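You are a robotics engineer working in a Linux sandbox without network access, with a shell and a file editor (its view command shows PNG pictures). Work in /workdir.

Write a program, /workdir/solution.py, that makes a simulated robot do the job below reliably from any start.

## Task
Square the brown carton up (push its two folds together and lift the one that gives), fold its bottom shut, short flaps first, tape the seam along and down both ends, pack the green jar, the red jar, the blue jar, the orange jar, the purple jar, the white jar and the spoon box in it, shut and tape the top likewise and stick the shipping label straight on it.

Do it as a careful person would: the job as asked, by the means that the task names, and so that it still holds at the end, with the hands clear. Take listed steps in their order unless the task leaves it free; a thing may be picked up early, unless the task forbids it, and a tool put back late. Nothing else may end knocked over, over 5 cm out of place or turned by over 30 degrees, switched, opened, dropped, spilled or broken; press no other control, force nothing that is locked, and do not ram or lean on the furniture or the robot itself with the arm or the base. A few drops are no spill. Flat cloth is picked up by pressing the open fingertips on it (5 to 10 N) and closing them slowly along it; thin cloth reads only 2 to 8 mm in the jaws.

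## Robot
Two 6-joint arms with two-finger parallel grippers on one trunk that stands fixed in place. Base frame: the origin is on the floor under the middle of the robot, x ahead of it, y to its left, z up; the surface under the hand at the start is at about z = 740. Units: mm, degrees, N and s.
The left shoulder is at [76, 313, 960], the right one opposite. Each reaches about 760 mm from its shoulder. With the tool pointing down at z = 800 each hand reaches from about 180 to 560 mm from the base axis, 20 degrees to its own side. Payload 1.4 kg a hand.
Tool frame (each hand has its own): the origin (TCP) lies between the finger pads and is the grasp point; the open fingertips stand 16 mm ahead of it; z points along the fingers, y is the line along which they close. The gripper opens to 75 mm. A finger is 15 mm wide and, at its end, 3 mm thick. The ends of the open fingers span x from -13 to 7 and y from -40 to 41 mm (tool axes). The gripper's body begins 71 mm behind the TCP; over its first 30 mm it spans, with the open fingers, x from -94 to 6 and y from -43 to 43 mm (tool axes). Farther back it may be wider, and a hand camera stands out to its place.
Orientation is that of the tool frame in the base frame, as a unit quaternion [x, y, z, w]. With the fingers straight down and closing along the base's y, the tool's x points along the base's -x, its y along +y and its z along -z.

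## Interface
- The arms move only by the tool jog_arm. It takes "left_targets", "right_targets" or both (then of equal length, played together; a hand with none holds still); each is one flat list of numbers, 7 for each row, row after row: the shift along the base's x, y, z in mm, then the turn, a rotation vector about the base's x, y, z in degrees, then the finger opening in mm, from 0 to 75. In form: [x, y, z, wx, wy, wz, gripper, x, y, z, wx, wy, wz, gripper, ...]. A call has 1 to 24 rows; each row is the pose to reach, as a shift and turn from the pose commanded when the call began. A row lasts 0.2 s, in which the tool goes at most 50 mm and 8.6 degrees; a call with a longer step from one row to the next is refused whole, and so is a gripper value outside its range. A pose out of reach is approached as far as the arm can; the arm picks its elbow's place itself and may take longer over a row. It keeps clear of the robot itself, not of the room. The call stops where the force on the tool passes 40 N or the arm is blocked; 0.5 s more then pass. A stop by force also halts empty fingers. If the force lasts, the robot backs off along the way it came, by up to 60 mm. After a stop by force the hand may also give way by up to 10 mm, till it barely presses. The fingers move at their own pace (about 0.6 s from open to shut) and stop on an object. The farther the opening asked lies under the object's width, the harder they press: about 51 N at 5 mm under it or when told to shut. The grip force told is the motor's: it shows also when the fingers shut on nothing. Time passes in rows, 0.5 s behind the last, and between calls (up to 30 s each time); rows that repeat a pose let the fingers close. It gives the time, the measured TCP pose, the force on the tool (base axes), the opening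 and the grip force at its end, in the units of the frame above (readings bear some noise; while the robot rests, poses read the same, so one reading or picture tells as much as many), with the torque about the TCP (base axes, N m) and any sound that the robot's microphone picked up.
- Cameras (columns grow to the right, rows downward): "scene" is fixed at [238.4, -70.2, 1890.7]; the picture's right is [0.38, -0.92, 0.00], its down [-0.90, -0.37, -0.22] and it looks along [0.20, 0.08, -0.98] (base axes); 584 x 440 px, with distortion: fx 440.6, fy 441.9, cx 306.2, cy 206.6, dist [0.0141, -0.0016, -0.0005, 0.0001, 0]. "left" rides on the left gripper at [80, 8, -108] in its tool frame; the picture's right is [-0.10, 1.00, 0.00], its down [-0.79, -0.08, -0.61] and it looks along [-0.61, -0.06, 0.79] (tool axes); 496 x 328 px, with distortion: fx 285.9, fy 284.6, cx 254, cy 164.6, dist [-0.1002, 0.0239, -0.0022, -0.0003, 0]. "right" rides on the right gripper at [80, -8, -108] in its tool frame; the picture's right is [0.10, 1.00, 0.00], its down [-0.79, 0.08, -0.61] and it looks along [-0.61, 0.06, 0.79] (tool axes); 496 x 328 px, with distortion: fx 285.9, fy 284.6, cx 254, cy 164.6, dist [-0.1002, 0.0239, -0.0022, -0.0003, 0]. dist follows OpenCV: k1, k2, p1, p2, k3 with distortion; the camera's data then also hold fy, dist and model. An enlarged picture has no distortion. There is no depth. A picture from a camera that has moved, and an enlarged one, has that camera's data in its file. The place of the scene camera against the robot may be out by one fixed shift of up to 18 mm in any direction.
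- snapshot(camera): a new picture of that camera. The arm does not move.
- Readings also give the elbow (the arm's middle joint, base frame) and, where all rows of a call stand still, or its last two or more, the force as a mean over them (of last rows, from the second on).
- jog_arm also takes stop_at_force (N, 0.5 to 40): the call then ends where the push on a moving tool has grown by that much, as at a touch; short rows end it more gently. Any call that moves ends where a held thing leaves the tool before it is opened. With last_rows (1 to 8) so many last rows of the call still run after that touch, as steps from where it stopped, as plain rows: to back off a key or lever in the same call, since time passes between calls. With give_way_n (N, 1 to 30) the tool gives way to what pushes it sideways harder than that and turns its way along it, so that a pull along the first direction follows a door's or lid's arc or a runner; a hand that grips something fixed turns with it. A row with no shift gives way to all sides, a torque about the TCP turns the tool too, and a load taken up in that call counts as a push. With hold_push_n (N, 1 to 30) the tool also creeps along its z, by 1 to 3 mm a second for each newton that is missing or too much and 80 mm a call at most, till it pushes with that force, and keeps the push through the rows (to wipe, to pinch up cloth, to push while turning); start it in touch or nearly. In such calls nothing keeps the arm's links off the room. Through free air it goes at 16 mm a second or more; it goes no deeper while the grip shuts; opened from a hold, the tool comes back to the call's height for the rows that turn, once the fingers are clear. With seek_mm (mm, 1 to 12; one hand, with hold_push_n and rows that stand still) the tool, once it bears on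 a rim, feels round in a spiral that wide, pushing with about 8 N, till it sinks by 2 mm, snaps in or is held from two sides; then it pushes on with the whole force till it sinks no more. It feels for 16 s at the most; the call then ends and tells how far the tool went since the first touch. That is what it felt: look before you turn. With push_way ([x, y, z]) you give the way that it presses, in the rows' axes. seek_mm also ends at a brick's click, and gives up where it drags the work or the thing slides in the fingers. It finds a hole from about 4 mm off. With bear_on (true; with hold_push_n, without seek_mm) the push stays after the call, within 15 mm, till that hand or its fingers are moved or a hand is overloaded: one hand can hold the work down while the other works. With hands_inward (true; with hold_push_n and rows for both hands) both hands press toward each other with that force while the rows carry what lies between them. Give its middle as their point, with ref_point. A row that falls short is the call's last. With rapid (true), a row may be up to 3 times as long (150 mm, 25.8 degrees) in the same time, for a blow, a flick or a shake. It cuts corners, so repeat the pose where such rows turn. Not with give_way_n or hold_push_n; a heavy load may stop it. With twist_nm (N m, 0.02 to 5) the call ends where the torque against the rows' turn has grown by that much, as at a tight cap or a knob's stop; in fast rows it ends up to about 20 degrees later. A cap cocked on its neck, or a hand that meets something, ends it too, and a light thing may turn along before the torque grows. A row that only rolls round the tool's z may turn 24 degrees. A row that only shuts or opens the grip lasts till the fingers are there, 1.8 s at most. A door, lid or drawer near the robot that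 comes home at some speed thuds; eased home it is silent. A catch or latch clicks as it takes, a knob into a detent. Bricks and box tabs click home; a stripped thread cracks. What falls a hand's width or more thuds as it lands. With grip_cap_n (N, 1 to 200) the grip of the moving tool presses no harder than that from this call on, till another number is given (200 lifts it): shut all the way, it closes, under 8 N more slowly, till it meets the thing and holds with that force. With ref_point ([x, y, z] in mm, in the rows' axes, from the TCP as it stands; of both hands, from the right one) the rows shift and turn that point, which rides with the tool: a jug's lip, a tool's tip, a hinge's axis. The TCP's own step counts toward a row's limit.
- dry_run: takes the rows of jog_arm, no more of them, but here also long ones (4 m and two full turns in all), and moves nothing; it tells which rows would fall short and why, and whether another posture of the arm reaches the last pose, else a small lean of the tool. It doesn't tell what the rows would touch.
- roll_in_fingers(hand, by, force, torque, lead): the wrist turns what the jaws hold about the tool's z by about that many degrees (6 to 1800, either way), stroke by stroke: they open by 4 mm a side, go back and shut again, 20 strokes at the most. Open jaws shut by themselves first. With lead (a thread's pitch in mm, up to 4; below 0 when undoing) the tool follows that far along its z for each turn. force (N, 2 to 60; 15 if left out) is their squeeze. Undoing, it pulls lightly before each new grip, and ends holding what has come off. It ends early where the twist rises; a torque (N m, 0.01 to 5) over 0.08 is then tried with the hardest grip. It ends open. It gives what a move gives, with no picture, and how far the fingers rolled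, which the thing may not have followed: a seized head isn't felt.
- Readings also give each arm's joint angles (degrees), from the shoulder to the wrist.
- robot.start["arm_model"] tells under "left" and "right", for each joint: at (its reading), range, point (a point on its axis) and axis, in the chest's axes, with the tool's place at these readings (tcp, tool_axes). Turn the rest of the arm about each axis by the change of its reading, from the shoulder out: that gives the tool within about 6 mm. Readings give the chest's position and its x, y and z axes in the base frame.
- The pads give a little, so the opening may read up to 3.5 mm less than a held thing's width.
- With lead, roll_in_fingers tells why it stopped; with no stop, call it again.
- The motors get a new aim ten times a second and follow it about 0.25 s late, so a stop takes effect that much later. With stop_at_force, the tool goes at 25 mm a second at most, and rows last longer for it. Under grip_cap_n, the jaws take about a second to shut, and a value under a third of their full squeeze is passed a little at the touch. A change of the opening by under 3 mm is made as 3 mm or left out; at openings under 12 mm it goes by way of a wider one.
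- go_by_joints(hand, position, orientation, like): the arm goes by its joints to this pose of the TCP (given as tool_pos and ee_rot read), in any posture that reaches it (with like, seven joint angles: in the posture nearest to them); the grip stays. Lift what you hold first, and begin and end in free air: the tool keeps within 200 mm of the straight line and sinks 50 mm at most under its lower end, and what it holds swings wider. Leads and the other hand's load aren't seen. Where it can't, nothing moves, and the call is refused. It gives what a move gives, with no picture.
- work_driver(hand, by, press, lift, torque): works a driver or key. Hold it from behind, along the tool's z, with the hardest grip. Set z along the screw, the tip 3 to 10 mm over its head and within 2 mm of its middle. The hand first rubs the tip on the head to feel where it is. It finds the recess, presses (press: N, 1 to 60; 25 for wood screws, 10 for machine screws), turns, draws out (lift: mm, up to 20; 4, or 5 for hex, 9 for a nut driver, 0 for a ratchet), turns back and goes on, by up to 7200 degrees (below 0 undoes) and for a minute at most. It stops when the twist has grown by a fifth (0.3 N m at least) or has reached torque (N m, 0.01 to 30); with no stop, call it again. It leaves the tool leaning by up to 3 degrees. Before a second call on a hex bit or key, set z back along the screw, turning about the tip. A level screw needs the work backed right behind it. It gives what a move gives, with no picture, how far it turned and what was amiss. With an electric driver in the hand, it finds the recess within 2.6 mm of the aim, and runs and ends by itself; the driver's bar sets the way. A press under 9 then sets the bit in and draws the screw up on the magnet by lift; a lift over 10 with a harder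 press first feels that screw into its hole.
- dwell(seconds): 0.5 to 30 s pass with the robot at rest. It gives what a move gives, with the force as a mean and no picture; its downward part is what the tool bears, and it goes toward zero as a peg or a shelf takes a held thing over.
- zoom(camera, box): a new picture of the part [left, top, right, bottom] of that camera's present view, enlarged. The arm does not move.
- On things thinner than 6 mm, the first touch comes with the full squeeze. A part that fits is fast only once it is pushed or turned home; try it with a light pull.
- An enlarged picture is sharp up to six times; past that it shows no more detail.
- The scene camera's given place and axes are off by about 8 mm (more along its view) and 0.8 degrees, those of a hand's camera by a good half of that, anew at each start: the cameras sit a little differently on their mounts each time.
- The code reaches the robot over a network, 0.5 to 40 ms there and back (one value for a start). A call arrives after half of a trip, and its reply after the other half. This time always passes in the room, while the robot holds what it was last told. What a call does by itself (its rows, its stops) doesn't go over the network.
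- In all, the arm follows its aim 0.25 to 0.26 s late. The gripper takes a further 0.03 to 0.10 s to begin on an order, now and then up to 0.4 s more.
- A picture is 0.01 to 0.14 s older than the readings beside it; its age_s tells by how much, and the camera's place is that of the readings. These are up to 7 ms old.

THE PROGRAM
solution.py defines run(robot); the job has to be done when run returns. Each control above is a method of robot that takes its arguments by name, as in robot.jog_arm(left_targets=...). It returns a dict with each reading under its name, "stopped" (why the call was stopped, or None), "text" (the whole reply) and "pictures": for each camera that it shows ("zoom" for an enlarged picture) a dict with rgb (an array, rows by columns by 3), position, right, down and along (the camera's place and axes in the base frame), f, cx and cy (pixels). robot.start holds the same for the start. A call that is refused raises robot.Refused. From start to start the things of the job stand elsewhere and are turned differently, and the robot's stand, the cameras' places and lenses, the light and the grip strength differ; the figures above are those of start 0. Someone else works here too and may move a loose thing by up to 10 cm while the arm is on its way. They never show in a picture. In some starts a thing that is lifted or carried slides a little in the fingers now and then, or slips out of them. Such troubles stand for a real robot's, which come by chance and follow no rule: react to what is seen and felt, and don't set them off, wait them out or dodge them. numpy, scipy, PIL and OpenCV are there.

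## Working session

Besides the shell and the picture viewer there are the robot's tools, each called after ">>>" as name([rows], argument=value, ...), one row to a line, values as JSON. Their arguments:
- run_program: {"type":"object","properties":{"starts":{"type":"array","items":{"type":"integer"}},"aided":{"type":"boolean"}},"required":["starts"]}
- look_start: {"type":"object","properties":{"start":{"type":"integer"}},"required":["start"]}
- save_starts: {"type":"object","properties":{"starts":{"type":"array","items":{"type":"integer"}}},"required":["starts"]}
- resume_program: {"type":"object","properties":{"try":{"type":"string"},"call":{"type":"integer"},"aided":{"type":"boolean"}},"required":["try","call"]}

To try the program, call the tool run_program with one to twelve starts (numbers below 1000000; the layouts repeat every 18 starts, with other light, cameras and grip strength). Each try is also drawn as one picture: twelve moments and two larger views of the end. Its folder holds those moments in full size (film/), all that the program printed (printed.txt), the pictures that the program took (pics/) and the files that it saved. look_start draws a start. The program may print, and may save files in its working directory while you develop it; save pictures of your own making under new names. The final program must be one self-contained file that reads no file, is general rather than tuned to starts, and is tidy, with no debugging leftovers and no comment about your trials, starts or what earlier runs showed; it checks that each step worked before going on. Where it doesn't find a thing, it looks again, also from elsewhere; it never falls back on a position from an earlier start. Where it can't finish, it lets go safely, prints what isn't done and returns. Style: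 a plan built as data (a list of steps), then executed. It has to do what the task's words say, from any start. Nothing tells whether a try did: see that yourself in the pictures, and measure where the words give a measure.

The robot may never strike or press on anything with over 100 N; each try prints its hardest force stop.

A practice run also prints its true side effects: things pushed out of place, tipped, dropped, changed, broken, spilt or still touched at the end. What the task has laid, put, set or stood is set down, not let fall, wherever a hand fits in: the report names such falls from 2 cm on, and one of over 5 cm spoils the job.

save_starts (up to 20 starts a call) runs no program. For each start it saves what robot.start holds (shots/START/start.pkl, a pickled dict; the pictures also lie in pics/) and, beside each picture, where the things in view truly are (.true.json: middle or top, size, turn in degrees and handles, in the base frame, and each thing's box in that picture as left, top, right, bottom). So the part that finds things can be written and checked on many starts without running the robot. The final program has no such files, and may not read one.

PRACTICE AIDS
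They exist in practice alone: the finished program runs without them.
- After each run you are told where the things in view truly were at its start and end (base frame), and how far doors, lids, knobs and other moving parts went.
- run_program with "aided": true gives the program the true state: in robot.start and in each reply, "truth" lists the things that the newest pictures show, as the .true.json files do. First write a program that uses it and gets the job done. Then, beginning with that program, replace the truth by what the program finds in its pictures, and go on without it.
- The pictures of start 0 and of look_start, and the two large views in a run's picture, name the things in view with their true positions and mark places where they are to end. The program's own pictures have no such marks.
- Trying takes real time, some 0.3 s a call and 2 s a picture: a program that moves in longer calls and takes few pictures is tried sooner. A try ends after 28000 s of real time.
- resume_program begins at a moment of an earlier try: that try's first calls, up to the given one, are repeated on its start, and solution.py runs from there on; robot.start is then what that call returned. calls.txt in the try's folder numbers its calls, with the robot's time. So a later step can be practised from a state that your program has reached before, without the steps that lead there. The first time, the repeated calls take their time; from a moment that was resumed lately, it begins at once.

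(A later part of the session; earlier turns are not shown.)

View /workdir/pics/m0.png

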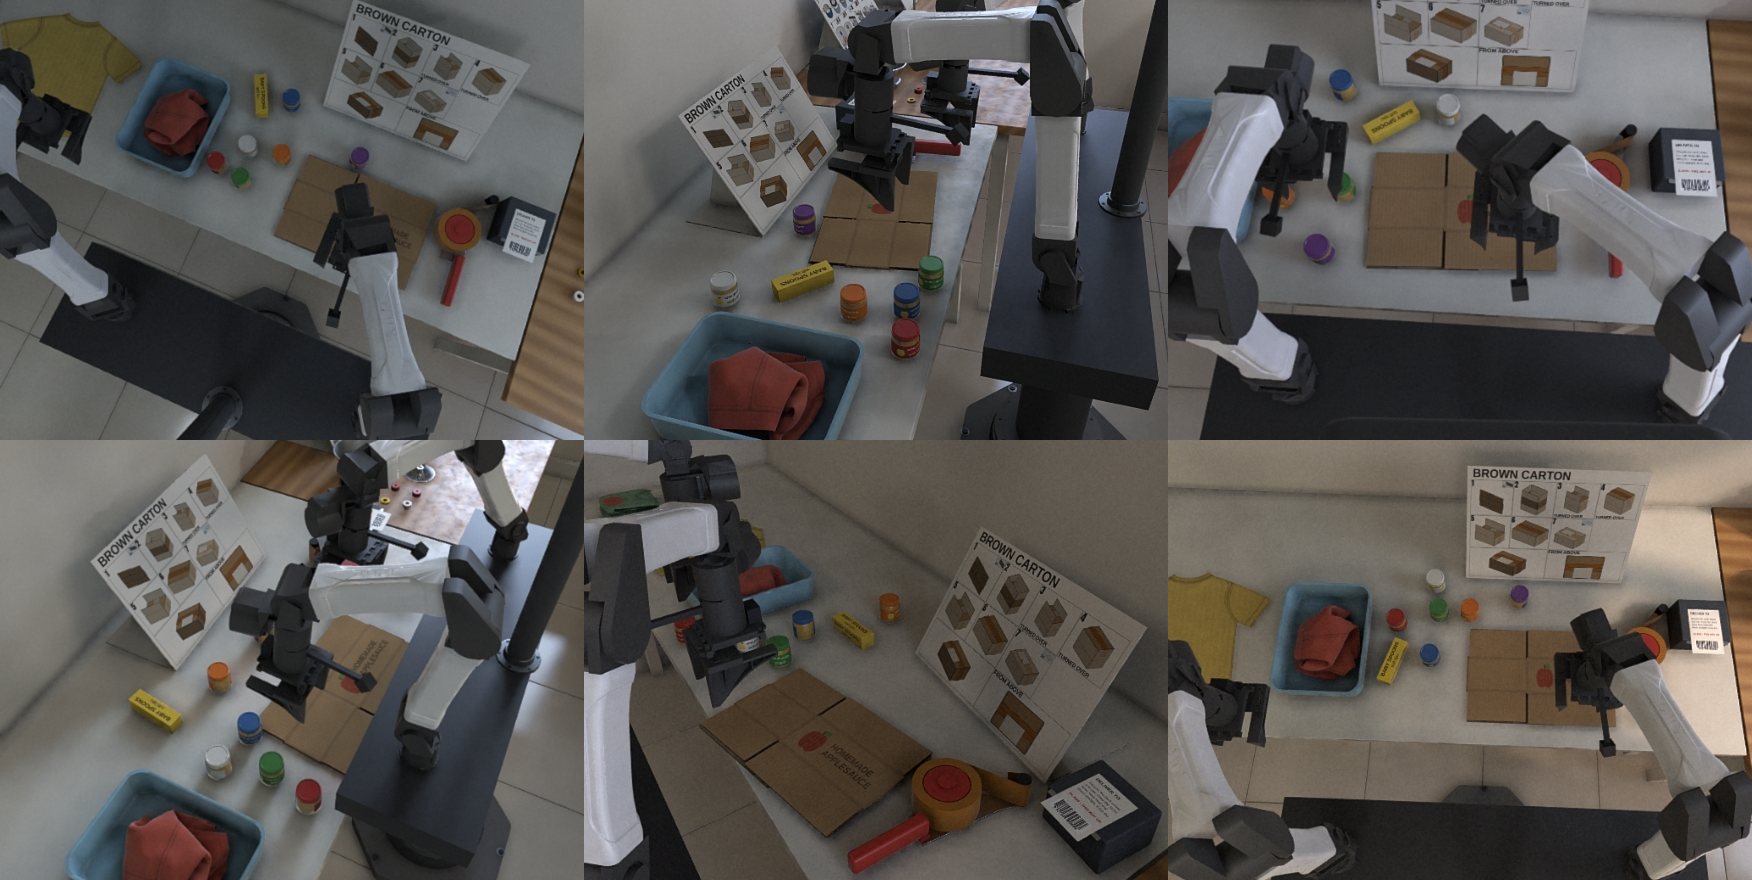

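View /workdir/pics/m1.png

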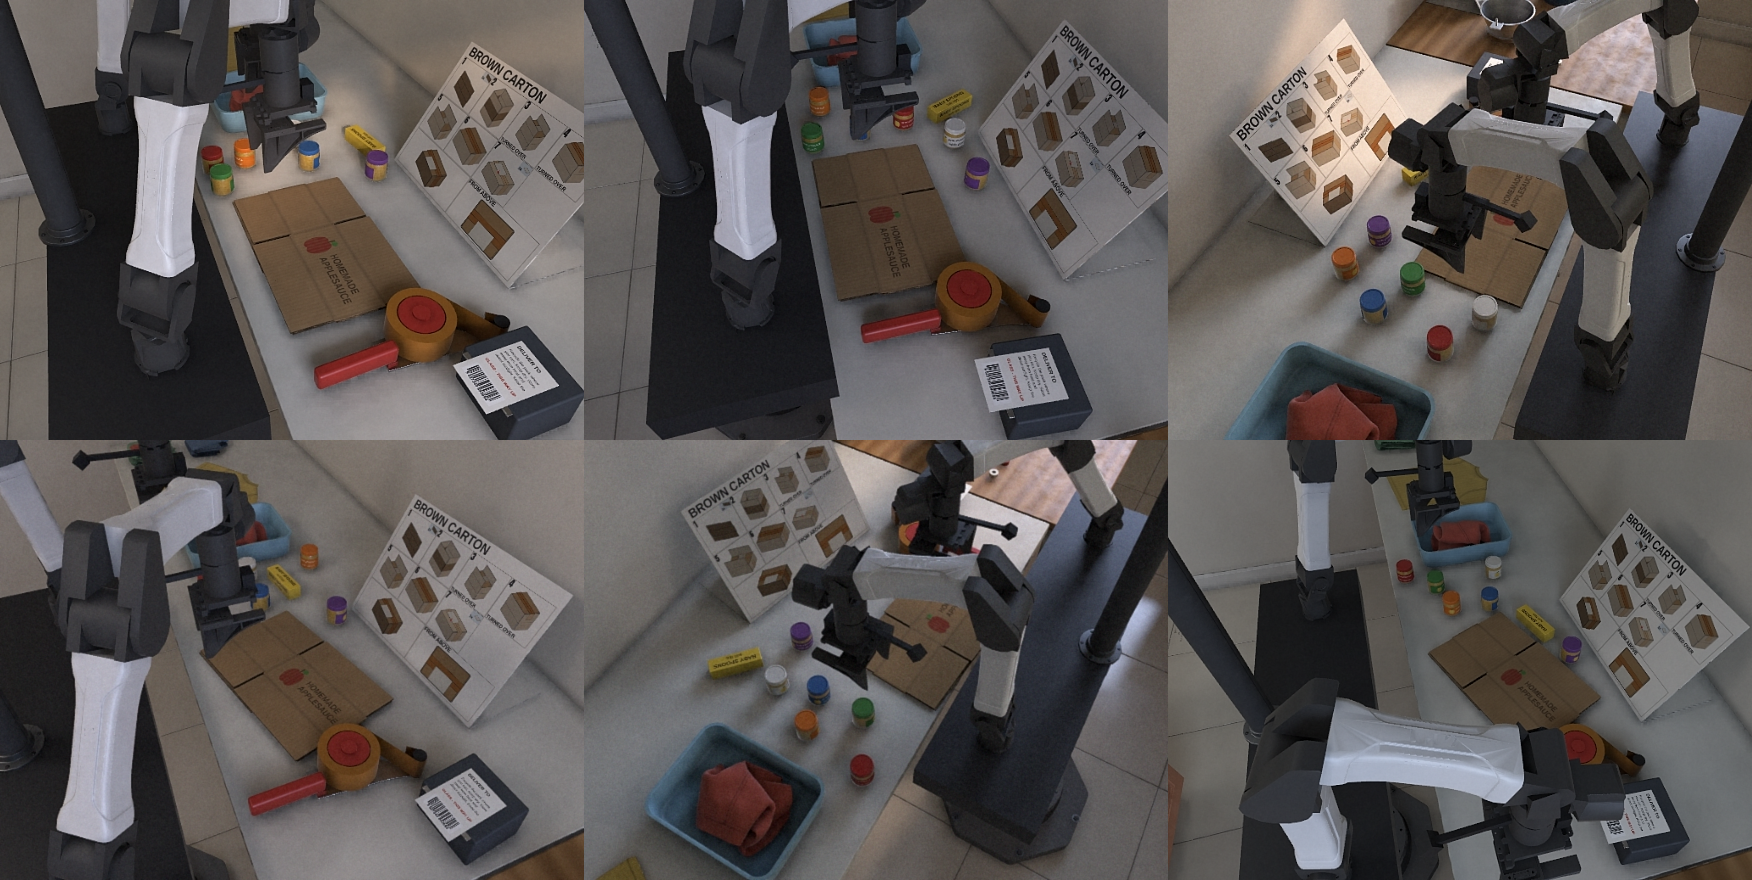

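View /workdir/pics/m2.png

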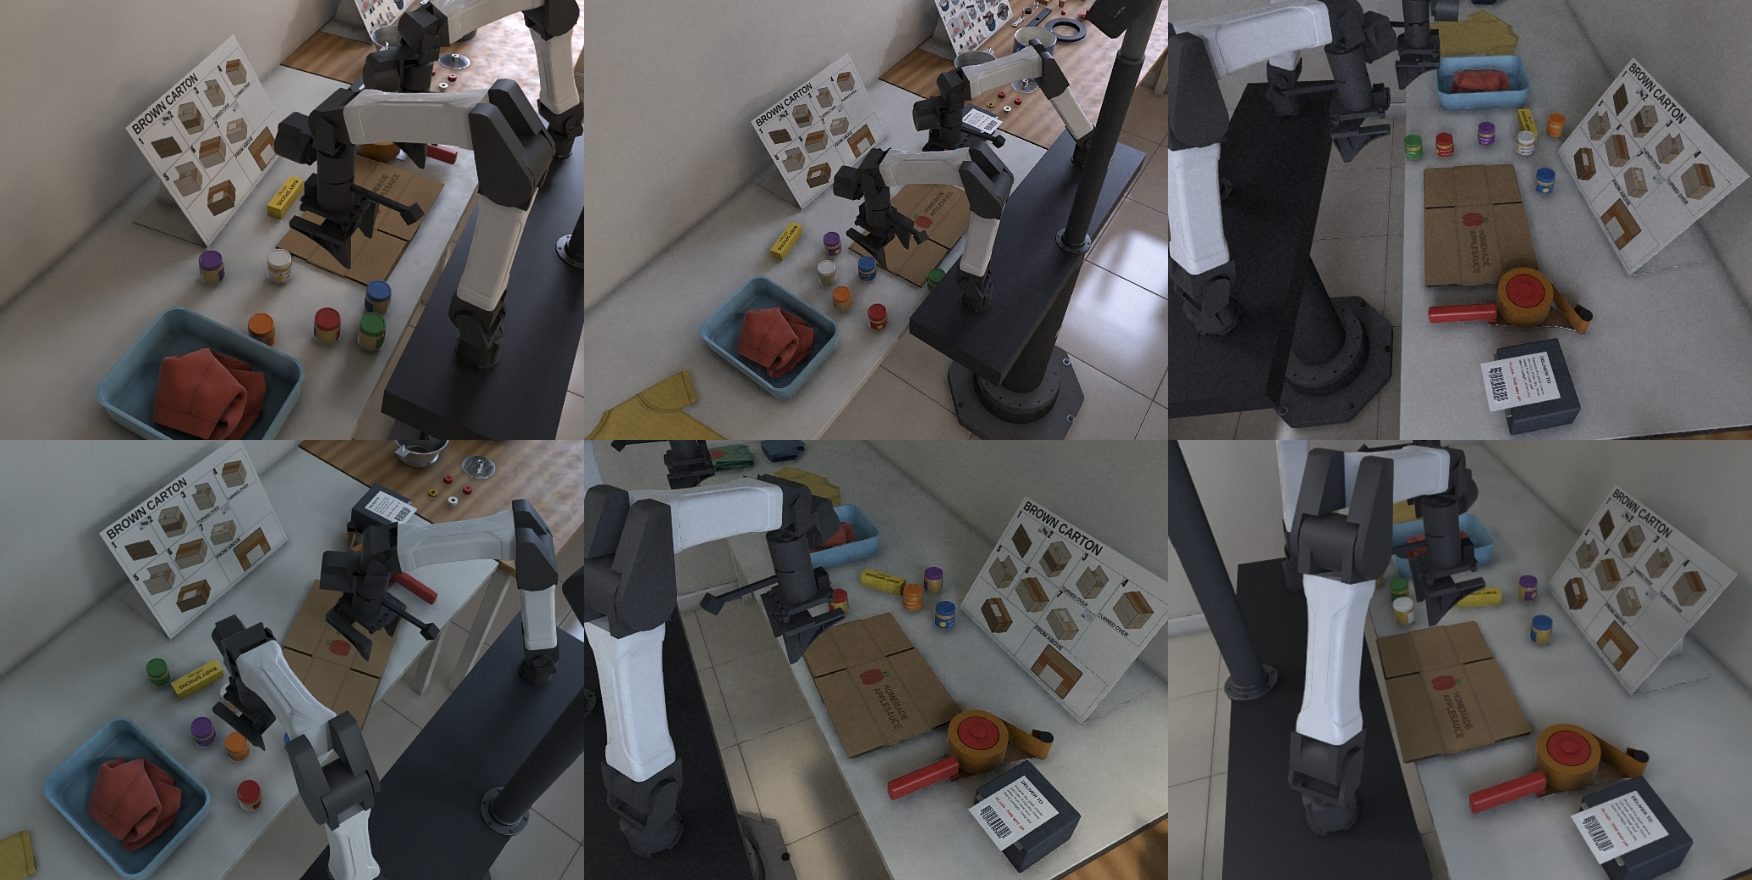

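```bash
cd /workdir; python3 -c "
import json,pickle,numpy as np
for s in range(18):
    T={}
    for c in ['scene','left','right']:
        for t in json.load(open(f'shots/{s}/pics/000_{c}.true.json'))['things']: T[t['name']]=t
    d=pickle.load(open(f'shots/{s}/start.pkl','rb'))
    print('==',s,'L',d['left_tool_pos'],'R',d['right_tool_pos'],'chest',d['chest position'],d['chest axes'][0],'cam',d['pictures']['scene']['position'],d['pictures']['scene']['f'],d['pictures']['scene']['rgb'].shape, d['pictures']['left']['f'])
    for n,t in T.items():
        if 'jar' in n or 'spoon' in n: print('  ',n[:6],t['centre'],t['yaw'],t['size'] if s<3 else '',end='')
    print()
    for n,t in T.items():
        if not('jar' in n or 'spoon' in n) and 'baby' not in n: print('  ',n,{k:v for k,v in t.items() if k not in('name','box','moves','shut_open','handles','foot_top_z','tilt')}) if ('flap' not in n or s<2) else None
"
```

```text
== 0 L [310.2, 541.8, 959.7] R [308.9, -127.1, 1000.8] chest [-0.1, 0.1, 959.9] [1.0, -0.0002, 0.0] cam [ 238.4  -70.2 1890.7] 440.6 (440, 584, 3) 285.9
   green  [455.0, 197.0, 768.0] 146.0 [48.0, 48.0, 56.0]   red ja [469.0, 273.0, 768.0] 172.0 [48.0, 48.0, 56.0]   blue j [709.0, 162.0, 768.0] -107.0 [48.0, 48.0, 56.0]   orange [555.0, 124.0, 768.0] 82.0 [48.0, 48.0, 56.0]   purple [627.0, -69.0, 768.0] -41.0 [48.0, 48.0, 56.0]   white  [543.0, 217.0, 768.0] -95.0 [48.0, 48.0, 56.0]   spoon  [695.0, 247.0, 756.0] -154.0 [115.0, 34.0, 32.0]
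   brown carton inside {'top': [433.0, -45.0, 818.0], 'size': [208.0, 138.0], 'yaw': -90.0}
   shipping label {'centre': [583.0, -515.0, 815.0], 'size': [76.0, 114.0, 0.0], 'yaw': -90.0}
   brown carton back bottom flap {'centre': [389.0, -195.0, 751.0], 'axis': [0.0, -1.0, 0.0], 'pivot': [427.0, -195.0, 751.0], 'now': 0.0}
   brown carton front bottom flap {'centre': [389.0, -45.0, 742.0], 'axis': [0.0, 1.0, 0.0], 'pivot': [427.0, -45.0, 742.0], 'now': 0.0}
   brown carton left bottom flap {'centre': [393.0, -10.0, 748.0], 'axis': [0.0, -1.0, 0.03], 'pivot': [431.0, -10.0, 748.0], 'now': 0.0}
   brown carton back wall {'centre': [473.0, -195.0, 751.0], 'axis': [-1.0, 0.0, 0.0], 'pivot': [473.0, -305.0, 749.0], 'now': 178.0}
   brown carton left wall {'centre': [473.0, -10.0, 748.0], 'axis': [-1.0, 0.0, 0.0], 'pivot': [473.0, -85.0, 749.0], 'now': 2.0}
   laundry basket {'centre': [538.0, 425.0, 772.0], 'size': [210.0, 280.0, 65.0], 'yaw': -90.0}
== 1 L [331.8, 282.6, 1011.8] R [268.3, -53.1, 959.7] chest [-0.2, -0.0, 960.1] [1.0, 0.0, 0.0] cam [ 121.4 1089.5 1539.4] 615.7 (440, 584, 3) 285.9
   green  [291.0, 191.0, 768.0] -155.0 [48.0, 48.0, 56.0]   red ja [297.0, 366.0, 768.0] -118.0 [48.0, 48.0, 56.0]   blue j [317.0, 278.0, 768.0] -106.0 [48.0, 48.0, 56.0]   orange [408.0, 305.0, 768.0] 154.0 [48.0, 48.0, 56.0]   purple [590.0, 89.0, 768.0] 136.0 [48.0, 48.0, 56.0]   white  [652.0, 331.0, 768.0] -111.0 [48.0, 48.0, 56.0]   spoon  [526.0, 259.0, 756.0] 46.0 [115.0, 34.0, 32.0]
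   brown carton {'centre': [440.0, 66.0, 742.0], 'size': [220.0, 91.0, 4.0], 'yaw': -81.0}
   brown carton inside {'top': [401.0, 60.0, 818.0], 'size': [208.0, 138.0], 'yaw': -81.0}
   shipping label {'centre': [589.0, -420.0, 815.0], 'size': [76.0, 114.0, 0.0], 'yaw': -101.0}
   brown carton back bottom flap {'centre': [380.0, -95.0, 751.0], 'axis': [0.15, -0.99, 0.0], 'pivot': [418.0, -89.0, 751.0], 'now': 0.0}
   brown carton front bottom flap {'centre': [357.0, 54.0, 742.0], 'axis': [-0.15, 0.99, 0.0], 'pivot': [395.0, 59.0, 742.0], 'now': 0.0}
   brown carton left bottom flap {'centre': [356.0, 89.0, 748.0], 'axis': [0.15, -0.99, 0.03], 'pivot': [394.0, 95.0, 748.0], 'now': 0.0}
   brown carton back wall {'centre': [463.0, -82.0, 751.0], 'axis': [-0.99, -0.15, 0.0], 'pivot': [479.0, -191.0, 749.0], 'now': 178.0}
   brown carton left wall {'centre': [435.0, 101.0, 748.0], 'axis': [-0.99, -0.15, 0.0], 'pivot': [446.0, 27.0, 749.0], 'now': 2.0}
   brown carton back top flap {'centre': [546.0, -70.0, 751.0], 'axis': [-0.15, 0.99, 0.0], 'pivot': [508.0, -75.0, 751.0], 'now': 0.0}
== 2 L [338.1, 294.5, 959.6] R [272.6, -26.8, 959.7] chest [0.0, -0.2, 960.0] [1.0, -0.0002, 0.0] cam [  63.5   15.8 1764.6] 543.5 (440, 584, 3) 285.9
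   green  [424.0, 298.0, 768.0] 104.0 [48.0, 48.0, 56.0]   red ja [516.0, 390.0, 768.0] -75.0 [48.0, 48.0, 56.0]   blue j [651.0, 327.0, 768.0] 139.0 [48.0, 48.0, 56.0]   orange [404.0, 419.0, 768.0] -10.0 [48.0, 48.0, 56.0]   purple [297.0, 323.0, 768.0] -113.0 [48.0, 48.0, 56.0]   white  [608.0, 102.0, 768.0] 173.0 [48.0, 48.0, 56.0]   spoon  [579.0, 218.0, 756.0] 125.0 [115.0, 34.0, 32.0]
   brown carton {'centre': [398.0, 134.0, 742.0], 'size': [220.0, 91.0, 4.0], 'yaw': -88.0}
   brown carton inside {'top': [358.0, 132.0, 818.0], 'size': [208.0, 138.0], 'yaw': -88.0}
   shipping label {'centre': [488.0, -379.0, 815.0], 'size': [76.0, 114.0, 0.0], 'yaw': -89.0}
   brown carton back wall {'centre': [404.0, -16.0, 751.0], 'axis': [-1.0, -0.04, 0.0], 'pivot': [408.0, -126.0, 749.0], 'now': 178.0}
   brown carton left wall {'centre': [397.0, 169.0, 748.0], 'axis': [-1.0, -0.04, 0.0], 'pivot': [400.0, 94.0, 749.0], 'now': 2.0}
== 3 L [253.3, 341.1, 959.7] R [271.8, 33.6, 960.2] chest [-0.1, -0.0, 959.9] [1.0, -0.0002, 0.0] cam [ -13.   903.6 1827.3] 615.7 (440, 584, 3) 285.9
   green  [309.0, 398.0, 768.0] -144.0    red ja [221.0, 419.0, 768.0] 1.0    blue j [390.0, 338.0, 768.0] -163.0    orange [511.0, 254.0, 768.0] 48.0    purple [489.0, 92.0, 768.0] 45.0    white  [408.0, 430.0, 768.0] 112.0    spoon  [591.0, 379.0, 756.0] -8.0 
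   brown carton {'centre': [267.0, 219.0, 742.0], 'size': [220.0, 91.0, 4.0], 'yaw': -96.0}
   brown carton inside {'top': [227.0, 223.0, 818.0], 'size': [208.0, 138.0], 'yaw': -96.0}
   shipping label {'centre': [416.0, -333.0, 815.0], 'size': [76.0, 114.0, 0.0], 'yaw': -88.0}
   brown carton back wall {'centre': [251.0, 69.0, 751.0], 'axis': [-0.99, 0.11, 0.0], 'pivot': [239.0, -40.0, 749.0], 'now': 178.0}
   brown carton left wall {'centre': [270.0, 253.0, 748.0], 'axis': [-0.99, 0.11, 0.0], 'pivot': [262.0, 179.0, 749.0], 'now': 2.0}
== 4 L [314.7, 239.7, 981.2] R [271.3, -31.7, 959.8] chest [-0.0, 0.1, 960.0] [1.0, -0.0002, 0.0] cam [ 122.8 -764.7 1498.6] 602.0 (440, 584, 3) 285.9
   green  [485.0, 230.0, 768.0] -31.0    red ja [351.0, 425.0, 768.0] -67.0    blue j [574.0, 292.0, 768.0] 163.0    orange [773.0, 245.0, 768.0] 43.0    purple [373.0, 234.0, 768.0] -100.0    white  [450.0, 319.0, 768.0] 18.0    spoon  [664.0, 230.0, 756.0] -86.0 
   brown carton {'centre': [415.0, 54.0, 742.0], 'size': [220.0, 91.0, 4.0], 'yaw': -78.0}
   brown carton inside {'top': [377.0, 46.0, 818.0], 'size': [208.0, 138.0], 'yaw': -78.0}
   shipping label {'centre': [673.0, -432.0, 815.0], 'size': [76.0, 114.0, 0.0], 'yaw': -95.0}
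   brown carton back wall {'centre': [447.0, -92.0, 751.0], 'axis': [-0.98, -0.21, 0.0], 'pivot': [470.0, -200.0, 749.0], 'now': 178.0}
   brown carton left wall {'centre': [408.0, 89.0, 748.0], 'axis': [-0.98, -0.21, 0.0], 'pivot': [424.0, 15.0, 749.0], 'now': 2.0}
== 5 L [254.9, 471.6, 1013.4] R [354.3, -171.6, 960.1] chest [0.1, -0.0, 959.9] [1.0, -0.0002, 0.0] cam [ 166.5   24.3 1851.1] 459.1 (440, 584, 3) 285.9
   green  [632.0, 145.0, 768.0] -92.0    red ja [600.0, 252.0, 768.0] -89.0    blue j [509.0, 160.0, 768.0] -16.0    orange [635.0, 65.0, 768.0] -56.0    purple [677.0, -62.0, 768.0] 60.0    white  [715.0, 159.0, 768.0] 30.0    spoon  [494.0, 254.0, 756.0] -18.0 
   brown carton {'centre': [473.0, -45.0, 742.0], 'size': [220.0, 91.0, 4.0], 'yaw': -90.0}
   brown carton inside {'top': [433.0, -45.0, 818.0], 'size': [208.0, 138.0], 'yaw': -90.0}
   shipping label {'centre': [583.0, -515.0, 815.0], 'size': [76.0, 114.0, 0.0], 'yaw': -90.0}
   brown carton back wall {'centre': [473.0, -195.0, 751.0], 'axis': [-1.0, 0.0, 0.0], 'pivot': [473.0, -305.0, 749.0], 'now': 178.0}
   brown carton left wall {'centre': [473.0, -10.0, 748.0], 'axis': [-1.0, 0.0, 0.0], 'pivot': [473.0, -85.0, 749.0], 'now': 2.0}
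== 6 L [325.7, 225.5, 959.5] R [272.0, -37.4, 959.8] chest [-0.2, 0.2, 959.9] [1.0, -0.0002, 0.0] cam [  82.7 -773.4 1463.2] 537.4 (440, 584, 3) 285.9
   green  [244.0, 161.0, 768.0] 162.0    red ja [242.0, 236.0, 768.0] 97.0    blue j [449.0, 180.0, 768.0] 134.0    orange [317.0, 239.0, 768.0] -89.0    purple [575.0, 93.0, 768.0] -171.0    white  [446.0, 279.0, 768.0] -28.0    spoon  [600.0, 204.0, 756.0] 100.0 
   brown carton {'centre': [373.0, 5.0, 742.0], 'size': [220.0, 91.0, 4.0], 'yaw': -90.0}
   brown carton inside {'top': [333.0, 5.0, 818.0], 'size': [208.0, 138.0], 'yaw': -90.0}
   shipping label {'centre': [483.0, -465.0, 815.0], 'size': [76.0, 114.0, 0.0], 'yaw': -90.0}
   brown carton left wall {'centre': [373.0, 40.0, 748.0], 'axis': [-1.0, 0.0, 0.0], 'pivot': [373.0, -35.0, 749.0], 'now': 2.0}
   brown carton back wall {'centre': [373.0, -145.0, 751.0], 'axis': [-1.0, 0.0, 0.0], 'pivot': [373.0, -255.0, 749.0], 'now': 178.0}
== 7 L [330.1, 220.5, 993.6] R [262.6, -75.4, 1004.3] chest [0.0, 0.0, 959.9] [1.0, -0.0002, 0.0] cam [ 147.5 -714.9 1527.2] 510.6 (440, 584, 3) 285.9
   green  [209.0, 158.0, 768.0] -28.0    red ja [425.0, 186.0, 768.0] 15.0    blue j [320.0, 174.0, 768.0] -102.0    orange [244.0, 283.0, 768.0] -44.0    purple [524.0, -34.0, 768.0] -138.0    white  [520.0, 98.0, 768.0] -8.0    spoon  [548.0, 211.0, 756.0] 24.0 
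   brown carton {'centre': [316.0, 4.0, 742.0], 'size': [220.0, 91.0, 4.0], 'yaw': -91.0}
   brown carton inside {'top': [276.0, 4.0, 818.0], 'size': [208.0, 138.0], 'yaw': -91.0}
   shipping label {'centre': [417.0, -478.0, 815.0], 'size': [76.0, 114.0, 0.0], 'yaw': -95.0}
   brown carton back wall {'centre': [314.0, -146.0, 751.0], 'axis': [-1.0, 0.01, 0.0], 'pivot': [312.0, -256.0, 749.0], 'now': 178.0}
   brown carton right wall {'centre': [313.0, -181.0, 744.0], 'axis': [-1.0, 0.01, 0.0], 'pivot': [314.0, -106.0, 743.0], 'now': 2.0}
== 8 L [322.9, 228.0, 959.7] R [271.6, -27.8, 959.9] chest [0.0, 0.1, 959.7] [1.0, -0.0002, 0.0] cam [ 104.3  808.7 1771.9] 615.7 (440, 584, 3) 285.9
   green  [454.0, 205.0, 768.0] 154.0    red ja [346.0, 312.0, 768.0] 75.0    blue j [494.0, 289.0, 768.0] 23.0    orange [595.0, 223.0, 768.0] -34.0    purple [570.0, 125.0, 768.0] -123.0    white  [294.0, 222.0, 768.0] 82.0    spoon  [570.0, -100.0, 756.0] -115.0 
   brown carton {'centre': [355.0, 58.0, 742.0], 'size': [220.0, 91.0, 4.0], 'yaw': -92.0}
   brown carton inside {'top': [315.0, 59.0, 818.0], 'size': [208.0, 138.0], 'yaw': -92.0}
   shipping label {'centre': [499.0, -436.0, 815.0], 'size': [76.0, 114.0, 0.0], 'yaw': -91.0}
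   brown carton back wall {'centre': [350.0, -92.0, 751.0], 'axis': [-1.0, 0.03, 0.0], 'pivot': [346.0, -202.0, 749.0], 'now': 178.0}
   brown carton left wall {'centre': [356.0, 93.0, 748.0], 'axis': [-1.0, 0.03, 0.0], 'pivot': [353.0, 18.0, 749.0], 'now': 2.0}
== 9 L [252.3, 348.8, 1023.6] R [272.1, 34.6, 959.9] chest [-0.0, 0.1, 960.1] [1.0, -0.0002, 0.0] cam [ 178.2 -604.9 1508.1] 501.5 (440, 584, 3) 285.9
   green  [324.0, 321.0, 768.0] 72.0    red ja [364.0, 442.0, 768.0] -91.0    blue j [466.0, 333.0, 768.0] 164.0    orange [647.0, 453.0, 768.0] -46.0    purple [616.0, 215.0, 768.0] 99.0    white  [474.0, 458.0, 768.0] -22.0    spoon  [549.0, 390.0, 756.0] -81.0 
   brown carton {'centre': [430.0, 155.0, 742.0], 'size': [220.0, 91.0, 4.0], 'yaw': -76.0}
   brown carton inside {'top': [392.0, 145.0, 818.0], 'size': [208.0, 138.0], 'yaw': -76.0}
   shipping label {'centre': [564.0, -332.0, 815.0], 'size': [76.0, 114.0, 0.0], 'yaw': -83.0}
   brown carton back wall {'centre': [467.0, 10.0, 751.0], 'axis': [-0.97, -0.25, 0.0], 'pivot': [494.0, -97.0, 749.0], 'now': 178.0}
   brown carton left wall {'centre': [421.0, 189.0, 748.0], 'axis': [-0.97, -0.25, 0.0], 'pivot': [440.0, 116.0, 749.0], 'now': 2.0}
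== 10 L [302.3, 335.6, 959.7] R [271.8, 30.1, 960.0] chest [0.1, -0.0, 959.9] [1.0, -0.0002, 0.0] cam [ -27.7  846.4 1931.1] 615.7 (440, 584, 3) 285.9
   green  [331.0, 339.0, 768.0] -8.0    red ja [266.0, 451.0, 768.0] -167.0    blue j [442.0, 340.0, 768.0] -86.0    orange [417.0, 423.0, 768.0] -1.0    purple [554.0, 241.0, 768.0] -138.0    white  [535.0, 364.0, 768.0] -43.0    spoon  [647.0, 368.0, 756.0] 48.0 
   brown carton {'centre': [316.0, 127.0, 742.0], 'size': [220.0, 91.0, 4.0], 'yaw': -95.0}
   brown carton inside {'top': [277.0, 130.0, 818.0], 'size': [208.0, 138.0], 'yaw': -95.0}
   shipping label {'centre': [472.0, -327.0, 815.0], 'size': [76.0, 114.0, 0.0], 'yaw': -93.0}
   brown carton back wall {'centre': [302.0, -23.0, 751.0], 'axis': [-1.0, 0.09, 0.0], 'pivot': [292.0, -132.0, 749.0], 'now': 178.0}
   brown carton left wall {'centre': [320.0, 162.0, 748.0], 'axis': [-1.0, 0.09, 0.0], 'pivot': [312.0, 87.0, 749.0], 'now': 2.0}
== 11 L [327.2, 399.3, 997.8] R [309.8, -365.3, 956.7] chest [0.1, -0.0, 959.8] [1.0, -0.0002, 0.0] cam [ 247.2 -548.2 1628.9] 454.0 (440, 584, 3) 285.9
   green  [368.0, 428.0, 768.0] 82.0    red ja [291.0, 497.0, 768.0] -23.0    blue j [498.0, 322.0, 768.0] 129.0    orange [393.0, 333.0, 768.0] 56.0    purple [644.0, 96.0, 768.0] 82.0    white  [545.0, 448.0, 768.0] 82.0    spoon  [594.0, 217.0, 756.0] 111.0 
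   brown carton {'centre': [453.0, 146.0, 742.0], 'size': [220.0, 91.0, 4.0], 'yaw': -67.0}
   brown carton inside {'top': [417.0, 130.0, 818.0], 'size': [208.0, 138.0], 'yaw': -67.0}
   shipping label {'centre': [577.0, -328.0, 815.0], 'size': [76.0, 114.0, 0.0], 'yaw': -94.0}
   bearing bush {'centre': [458.0, -510.0, 749.0], 'size': [26.0, 26.0, 18.0], 'yaw': -90.0}
   thumb nut {'centre': [453.0, -580.0, 747.0], 'size': [26.0, 26.0, 14.0], 'yaw': -90.0}
   brown carton left wall {'centre': [439.0, 178.0, 748.0], 'axis': [-0.92, -0.39, 0.0], 'pivot': [469.0, 109.0, 749.0], 'now': 2.0}
   label feeder {'centre': [602.0, -329.0, 777.0], 'size': [120.0, 118.0, 75.0], 'yaw': -94.0}
   red tape gun {'centre': [511.0, -177.0, 769.0], 'size': [307.0, 125.0, 58.0], 'yaw': 1.0}
== 12 L [287.1, 270.5, 959.8] R [272.7, -28.5, 960.0] chest [0.1, -0.2, 959.9] [1.0, -0.0002, 0.0] cam [  25.9  914.7 1683.4] 615.7 (440, 584, 3) 285.9
   green  [242.0, 281.0, 768.0] -9.0    red ja [318.0, 309.0, 768.0] 19.0    blue j [263.0, 205.0, 768.0] 50.0    orange [417.0, 376.0, 768.0] 3.0    purple [585.0, 290.0, 768.0] 18.0    white  [468.0, 223.0, 768.0] -79.0    spoon  [567.0, 22.0, 756.0] 92.0 
   brown carton {'centre': [392.0, 55.0, 742.0], 'size': [220.0, 91.0, 4.0], 'yaw': -91.0}
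   brown carton inside {'top': [352.0, 56.0, 818.0], 'size': [208.0, 138.0], 'yaw': -91.0}
   shipping label {'centre': [518.0, -425.0, 815.0], 'size': [76.0, 114.0, 0.0], 'yaw': -92.0}
   brown carton back wall {'centre': [388.0, -94.0, 751.0], 'axis': [-1.0, 0.02, 0.0], 'pivot': [386.0, -204.0, 749.0], 'now': 178.0}
   brown carton left wall {'centre': [393.0, 90.0, 748.0], 'axis': [-1.0, 0.02, 0.0], 'pivot': [391.0, 16.0, 749.0], 'now': 2.0}
== 13 L [252.9, 363.9, 959.3] R [272.9, 23.3, 959.9] chest [0.1, -0.1, 960.1] [1.0, -0.0002, 0.0] cam [-282.5 1107.3 2082. ] 615.7 (440, 584, 3) 285.9
   green  [201.0, 251.0, 768.0] 60.0    red ja [261.0, 429.0, 768.0] -62.0    blue j [375.0, 325.0, 768.0] 179.0    orange [367.0, 439.0, 768.0] 46.0    purple [505.0, 313.0, 768.0] -39.0    white  [453.0, 397.0, 768.0] 16.0    spoon  [625.0, 370.0, 756.0] 102.0 
   brown carton {'centre': [357.0, 172.0, 742.0], 'size': [220.0, 91.0, 4.0], 'yaw': -88.0}
   brown carton inside {'top': [317.0, 171.0, 818.0], 'size': [208.0, 138.0], 'yaw': -88.0}
   shipping label {'centre': [414.0, -335.0, 815.0], 'size': [76.0, 114.0, 0.0], 'yaw': -92.0}
   brown carton back wall {'centre': [361.0, 22.0, 751.0], 'axis': [-1.0, -0.03, 0.0], 'pivot': [364.0, -88.0, 749.0], 'now': 178.0}
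   brown carton left wall {'centre': [356.0, 207.0, 748.0], 'axis': [-1.0, -0.03, 0.0], 'pivot': [358.0, 132.0, 749.0], 'now': 2.0}
== 14 L [364.2, 269.0, 959.5] R [272.1, -31.9, 996.1] chest [-0.1, -0.2, 960.1] [1.0, -0.0002, 0.0] cam [ 466.3 -709.2 1532.9] 426.4 (440, 584, 3) 285.9
   green  [374.0, 224.0, 768.0] -52.0    red ja [458.0, 225.0, 768.0] 3.0    blue j [702.0, 64.0, 768.0] 65.0    orange [780.0, 287.0, 768.0] -125.0    purple [577.0, 264.0, 768.0] -51.0    white  [679.0, 214.0, 768.0] -2.0    spoon  [703.0, 315.0, 756.0] 92.0 
   brown carton {'centre': [518.0, 53.0, 742.0], 'size': [220.0, 91.0, 4.0], 'yaw': -90.0}
   brown carton inside {'top': [479.0, 53.0, 818.0], 'size': [208.0, 138.0], 'yaw': -90.0}
   shipping label {'centre': [549.0, -434.0, 815.0], 'size': [76.0, 114.0, 0.0], 'yaw': -85.0}
   brown carton left wall {'centre': [519.0, 88.0, 748.0], 'axis': [-1.0, 0.0, 0.0], 'pivot': [518.0, 13.0, 749.0], 'now': 2.0}
   brown carton back wall {'centre': [518.0, -97.0, 751.0], 'axis': [-1.0, 0.0, 0.0], 'pivot': [517.0, -207.0, 749.0], 'now': 178.0}
== 15 L [348.5, 184.6, 959.9] R [321.0, -91.6, 959.9] chest [0.0, -0.1, 960.0] [1.0, 0.0, 0.0] cam [  12.6  499.7 1978.4] 615.7 (440, 584, 3) 285.9
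   green  [711.0, 192.0, 768.0] -175.0    red ja [358.0, 265.0, 768.0] 6.0    blue j [364.0, 118.0, 768.0] -105.0    orange [450.0, 205.0, 768.0] 178.0    purple [530.0, 228.0, 768.0] -121.0    white  [541.0, 129.0, 768.0] 56.0    spoon  [637.0, 143.0, 756.0] 74.0 
   brown carton {'centre': [424.0, -54.0, 742.0], 'size': [220.0, 91.0, 4.0], 'yaw': -71.0}
   brown carton inside {'top': [386.0, -67.0, 818.0], 'size': [208.0, 138.0], 'yaw': -71.0}
   shipping label {'centre': [590.0, -523.0, 815.0], 'size': [76.0, 114.0, 0.0], 'yaw': -85.0}
   brown carton left wall {'centre': [412.0, -20.0, 748.0], 'axis': [-0.94, -0.33, 0.0], 'pivot': [437.0, -91.0, 749.0], 'now': 2.0}
   brown carton back wall {'centre': [473.0, -195.0, 751.0], 'axis': [-0.94, -0.33, 0.0], 'pivot': [509.0, -299.0, 749.0], 'now': 178.0}
== 16 L [241.2, 484.3, 983.6] R [314.4, -115.5, 959.8] chest [0.0, -0.2, 959.9] [1.0, -0.0002, 0.0] cam [ 206.3 -752.  1514.2] 493.7 (440, 584, 3) 285.9
   green  [388.0, 210.0, 768.0] 134.0    red ja [516.0, 181.0, 768.0] -175.0    blue j [724.0, 23.0, 768.0] 27.0    orange [689.0, 119.0, 768.0] -80.0    purple [772.0, 159.0, 768.0] 164.0    white  [506.0, 267.0, 768.0] 1.0    spoon  [660.0, 228.0, 756.0] 128.0 
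   brown carton {'centre': [501.0, 17.0, 742.0], 'size': [220.0, 91.0, 4.0], 'yaw': -93.0}
   brown carton inside {'top': [461.0, 19.0, 818.0], 'size': [208.0, 138.0], 'yaw': -93.0}
   shipping label {'centre': [543.0, -477.0, 815.0], 'size': [76.0, 114.0, 0.0], 'yaw': -85.0}
   brown carton back wall {'centre': [494.0, -133.0, 751.0], 'axis': [-1.0, 0.05, 0.0], 'pivot': [489.0, -243.0, 749.0], 'now': 178.0}
   brown carton right wall {'centre': [492.0, -168.0, 744.0], 'axis': [-1.0, 0.05, 0.0], 'pivot': [496.0, -93.0, 743.0], 'now': 2.0}
== 17 L [331.8, 315.3, 1000.3] R [273.0, -14.7, 960.0] chest [-0.0, -0.0, 960.1] [1.0, -0.0002, 0.0] cam [ 108.8 -711.  1461. ] 486.2 (440, 584, 3) 285.9
   green  [281.0, 329.0, 768.0] -97.0    red ja [360.0, 329.0, 768.0] -92.0    blue j [556.0, 74.0, 768.0] 177.0    orange [232.0, 435.0, 768.0] -162.0    purple [594.0, 240.0, 768.0] 88.0    white  [273.0, 245.0, 768.0] 140.0    spoon  [467.0, 262.0, 756.0] 166.0 
   brown carton {'centre': [309.0, 81.0, 742.0], 'size': [220.0, 91.0, 4.0], 'yaw': -92.0}
   brown carton inside {'top': [269.0, 83.0, 818.0], 'size': [208.0, 138.0], 'yaw': -92.0}
   shipping label {'centre': [441.0, -425.0, 815.0], 'size': [76.0, 114.0, 0.0], 'yaw': -87.0}
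   brown carton back wall {'centre': [302.0, -68.0, 751.0], 'axis': [-1.0, 0.04, 0.0], 'pivot': [298.0, -178.0, 749.0], 'now': 178.0}
   brown carton right wall {'centre': [301.0, -104.0, 744.0], 'axis': [-1.0, 0.04, 0.0], 'pivot': [304.0, -29.0, 743.0], 'now': 2.0}
```

```bash
cd /workdir; cat > solution.py <<'EOF'
import numpy as np, json
def run(robot):
    print(json.dumps(robot.start.get('truth')))
    print([k for k in dir(robot) if not k.startswith('_')])
    for box in ([330,80,570,345],[360,90,480,190],[440,130,570,240],[330,170,460,290],[400,220,520,340],[255,300,460,440],[320,310,460,410],[440,310,584,440],[105,220,355,410]):
        r=robot.zoom(camera='scene',box=box)
        print(r['text'][:300], {k:(v if k!='rgb' else v.shape) for k,v in r['pictures']['zoom'].items()})
    r=robot.jog_arm(right_targets=[0,-30,0,0,0,0,75])
    print(r['text'])
    print(r.keys(), r['pictures'].keys())
    print(json.dumps(r.get('truth')))
    r=robot.dry_run(right_targets=[600,-30,0,0,0,0,75])
    print(r)
EOF
```

```text
(no output)
```

>>> run_program(starts=[4], aided=true)

```text
start 4: the program ran to its end; ended at 1 s after 11 calls; force stops 0; side effects: none; picture: runs/002_start4/film.png
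truly, at the start (base frame, mm): brown carton middle [415.0, 54.0, 742.0], turned -78.0 degrees; green jar middle [485.0, 230.0, 768.0], turned -31.0 degrees; brown carton inside top [377.0, 46.0, 818.0], turned -78.0 degrees; red jar middle [351.0, 425.0, 768.0], turned -67.0 degrees; blue jar middle [574.0, 292.0, 768.0], turned 163.0 degrees; orange jar middle [773.0, 245.0, 768.0], turned 43.0 degrees; purple jar middle [373.0, 234.0, 768.0], turned -100.0 degrees; white jar middle [450.0, 319.0, 768.0], turned 18.0 degrees; spoon box middle [664.0, 230.0, 756.0], turned -86.0 degrees; shipping label middle [673.0, -432.0, 815.0], turned -95.0 degrees; brown carton front bottom flap middle [334.0, 37.0, 742.0], turned to 0.0 degrees (shut 90.0, open 0.0); brown carton back bottom flap middle [365.0, -110.0, 751.0], turned to 0.0 degrees (shut 90.0, open 0.0); brown carton left bottom flap middle [330.0, 72.0, 748.0], turned to 0.0 degrees (shut 90.0, open 0.0); brown carton right bottom flap middle [376.0, -143.0, 744.0], turned to -0.0 degrees (shut 90.0, open 0.0); brown carton back wall middle [447.0, -92.0, 751.0], turned to 178.0 degrees (shut 90.0, open 0.0); brown carton left wall middle [408.0, 89.0, 748.0], turned to 2.0 degrees (shut 90.0, open 0.0)
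truly, at the end (base frame, mm): brown carton middle [415.0, 54.0, 742.0], turned -78.0 degrees; green jar middle [485.0, 230.0, 768.0], turned -31.0 degrees; brown carton inside top [377.0, 46.0, 818.0], turned -78.0 degrees; red jar middle [351.0, 425.0, 768.0], turned -67.0 degrees; blue jar middle [574.0, 292.0, 768.0], turned 163.0 degrees; orange jar middle [773.0, 245.0, 768.0], turned 43.0 degrees; purple jar middle [373.0, 234.0, 768.0], turned -100.0 degrees; white jar middle [450.0, 319.0, 768.0], turned 18.0 degrees; spoon box middle [664.0, 230.0, 756.0], turned -86.0 degrees; shipping label middle [673.0, -432.0, 815.0], turned -95.0 degrees; brown carton back bottom flap middle [365.0, -110.0, 751.0], turned to 0.0 degrees (shut 90.0, open 0.0); brown carton front bottom flap middle [334.0, 37.0, 742.0], turned to 0.0 degrees (shut 90.0, open 0.0); brown carton right bottom flap middle [376.0, -143.0, 744.0], turned to -0.0 degrees (shut 90.0, open 0.0); brown carton left bottom flap middle [330.0, 72.0, 748.0], turned to 0.0 degrees (shut 90.0, open 0.0); brown carton back wall middle [447.0, -92.0, 751.0], turned to 178.0 degrees (shut 90.0, open 0.0); brown carton right wall middle [454.0, -127.0, 744.0], turned to 2.0 degrees (shut 90.0, open 0.0)
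truly, parts that move: brown carton front bottom flap turns from 90 (shut) to 0 (open) degrees: 0 at the start, 0 to 0 on the way, 0 at the end; brown carton back bottom flap turns from 90 (shut) to 0 (open) degrees: 0 at the start, 0 to 0 on the way, 0 at the end; brown carton left bottom flap turns from 90 (shut) to 0 (open) degrees: 0 at the start, 0 to 0 on the way, 0 at the end; brown carton right bottom flap turns from 90 (shut) to 0 (open) degrees: -0 at the start, -0 to -0 on the way, -0 at the end; brown carton back wall turns from 90 (shut) to 0 (open) degrees: 178 at the start, 178 to 178 on the way, 178 at the end; brown carton left wall turns from 90 (shut) to 0 (open) degrees: 2 at the start, 2 to 2 on the way, 2 at the end; brown carton right wall turns from 90 (shut) to 0 (open) degrees: 2 at the start, 2 to 2 on the way, 2 at the end
': [485.0, 230.0, 768.0], 'size': [48.0, 48.0, 56.0], 'yaw': -31.0, 'tilt': 0, 'foot_top_z': [740.0, 796.0]}, {'name': 'brown carton inside', 'top': [377.0, 46.0, 818.0], 'size': [208.0, 138.0], 'yaw': -78.0}, {'name': 'red jar', 'centre': [351.0, 425.0, 768.0], 'size': [48.0, 48.0, 56.0], 'yaw': -67.0, 'tilt': 0, 'foot_top_z': [740.0, 796.0]}, {'name': 'blue jar', 'centre': [574.0, 292.0, 768.0], 'size': [48.0, 48.0, 56.0], 'yaw': 163.0, 'tilt': 0, 'foot_top_z': [740.0, 796.0]}, {'name': 'orange jar', 'centre': [773.0, 245.0, 768.0], 'size': [48.0, 48.0, 56.0], 'yaw': 43.0, 'tilt': 0, 'foot_top_z': [740.0, 796.0]}, {'name': 'purple jar', 'centre': [373.0, 234.0, 768.0], 'size': [48.0, 48.0, 56.0], 'yaw': -100.0, 'tilt': 0, 'foot_top_z': [740.0, 796.0]}, {'name': 'white jar', 'centre': [450.0, 319.0, 768.0], 'size': [48.0, 48.0, 56.0], 'yaw': 18.0, 'tilt': 0, 'foot_top_z': [740.0, 796.0]}, {'name': 'spoon box', 'centre': [664.0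, 230.0, 756.0], 'size': [115.0, 34.0, 32.0], 'yaw': -86.0, 'tilt': 0, 'foot_top_z': [740.0, 772.0]}, {'name': 'shipping label', 'centre': [673.0, -432.0, 815.0], 'size': [76.0, 114.0, 0.0], 'yaw': -95.0, 'tilt': 0, 'foot_top_z': [814.0, 816.0]}, {'name': 'brown carton back bottom flap', 'centre': [365.0, -110.0, 751.0], 'handles': [[343.0, -151.0, 751.0]], 'moves': 'turns', 'axis': [0.21, -0.98, 0.0], 'pivot': [402.0, -102.0, 751.0], 'now': 0.0, 'shut_open': [90.0, 0.0]}, {'name': 'brown carton front bottom flap', 'centre': [334.0, 37.0, 742.0], 'handles': [[297.0, 65.0, 742.0]], 'moves': 'turns', 'axis': [-0.21, 0.98, 0.0], 'pivot': [371.0, 45.0, 742.0], 'now': 0.0, 'shut_open': [90.0, 0.0]}, {'name': 'brown carton right bottom flap', 'centre': [376.0, -143.0, 744.0], 'handles': [[342.0, -126.0, 744.0]], 'moves': 'turns', 'axis': [-0.21, 0.98, -0.03], 'pivot': [413.0, -135.0, 744.0], 'now': -0.0, 'shut_open': [90.0, 0.0]}, {'name': 'brown carton left bottom flap', 'centre': [330.0, 72.0, 748.0], 'handles': [[306.0, 42.0, 749.0]], 'moves': 'turns', 'axis': [0.21, -0.98, 0.03], 'pivot': [367.0, 80.0, 748.0], 'now': 0.0, 'shut_open': [90.0, 0.0]}, {'name': 'brown carton back wall', 'centre': [447.0, -92.0, 751.0], 'moves': 'turns', 'axis': [-0.98, -0.21, 0.0], 'pivot': [470.0, -200.0, 749.0], 'now': 178.0, 'shut_open': [90.0, 0.0]}, {'name': 'brown carton right wall', 'centre': [454.0, -127.0, 744.0], 'moves': 'turns', 'axis': [-0.98, -0.21, 0.0], 'pivot': [439.0, -53.0, 743.0], 'now': 2.0, 'shut_open': [90.0, 0.0]}], 'pictures': {}}
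```

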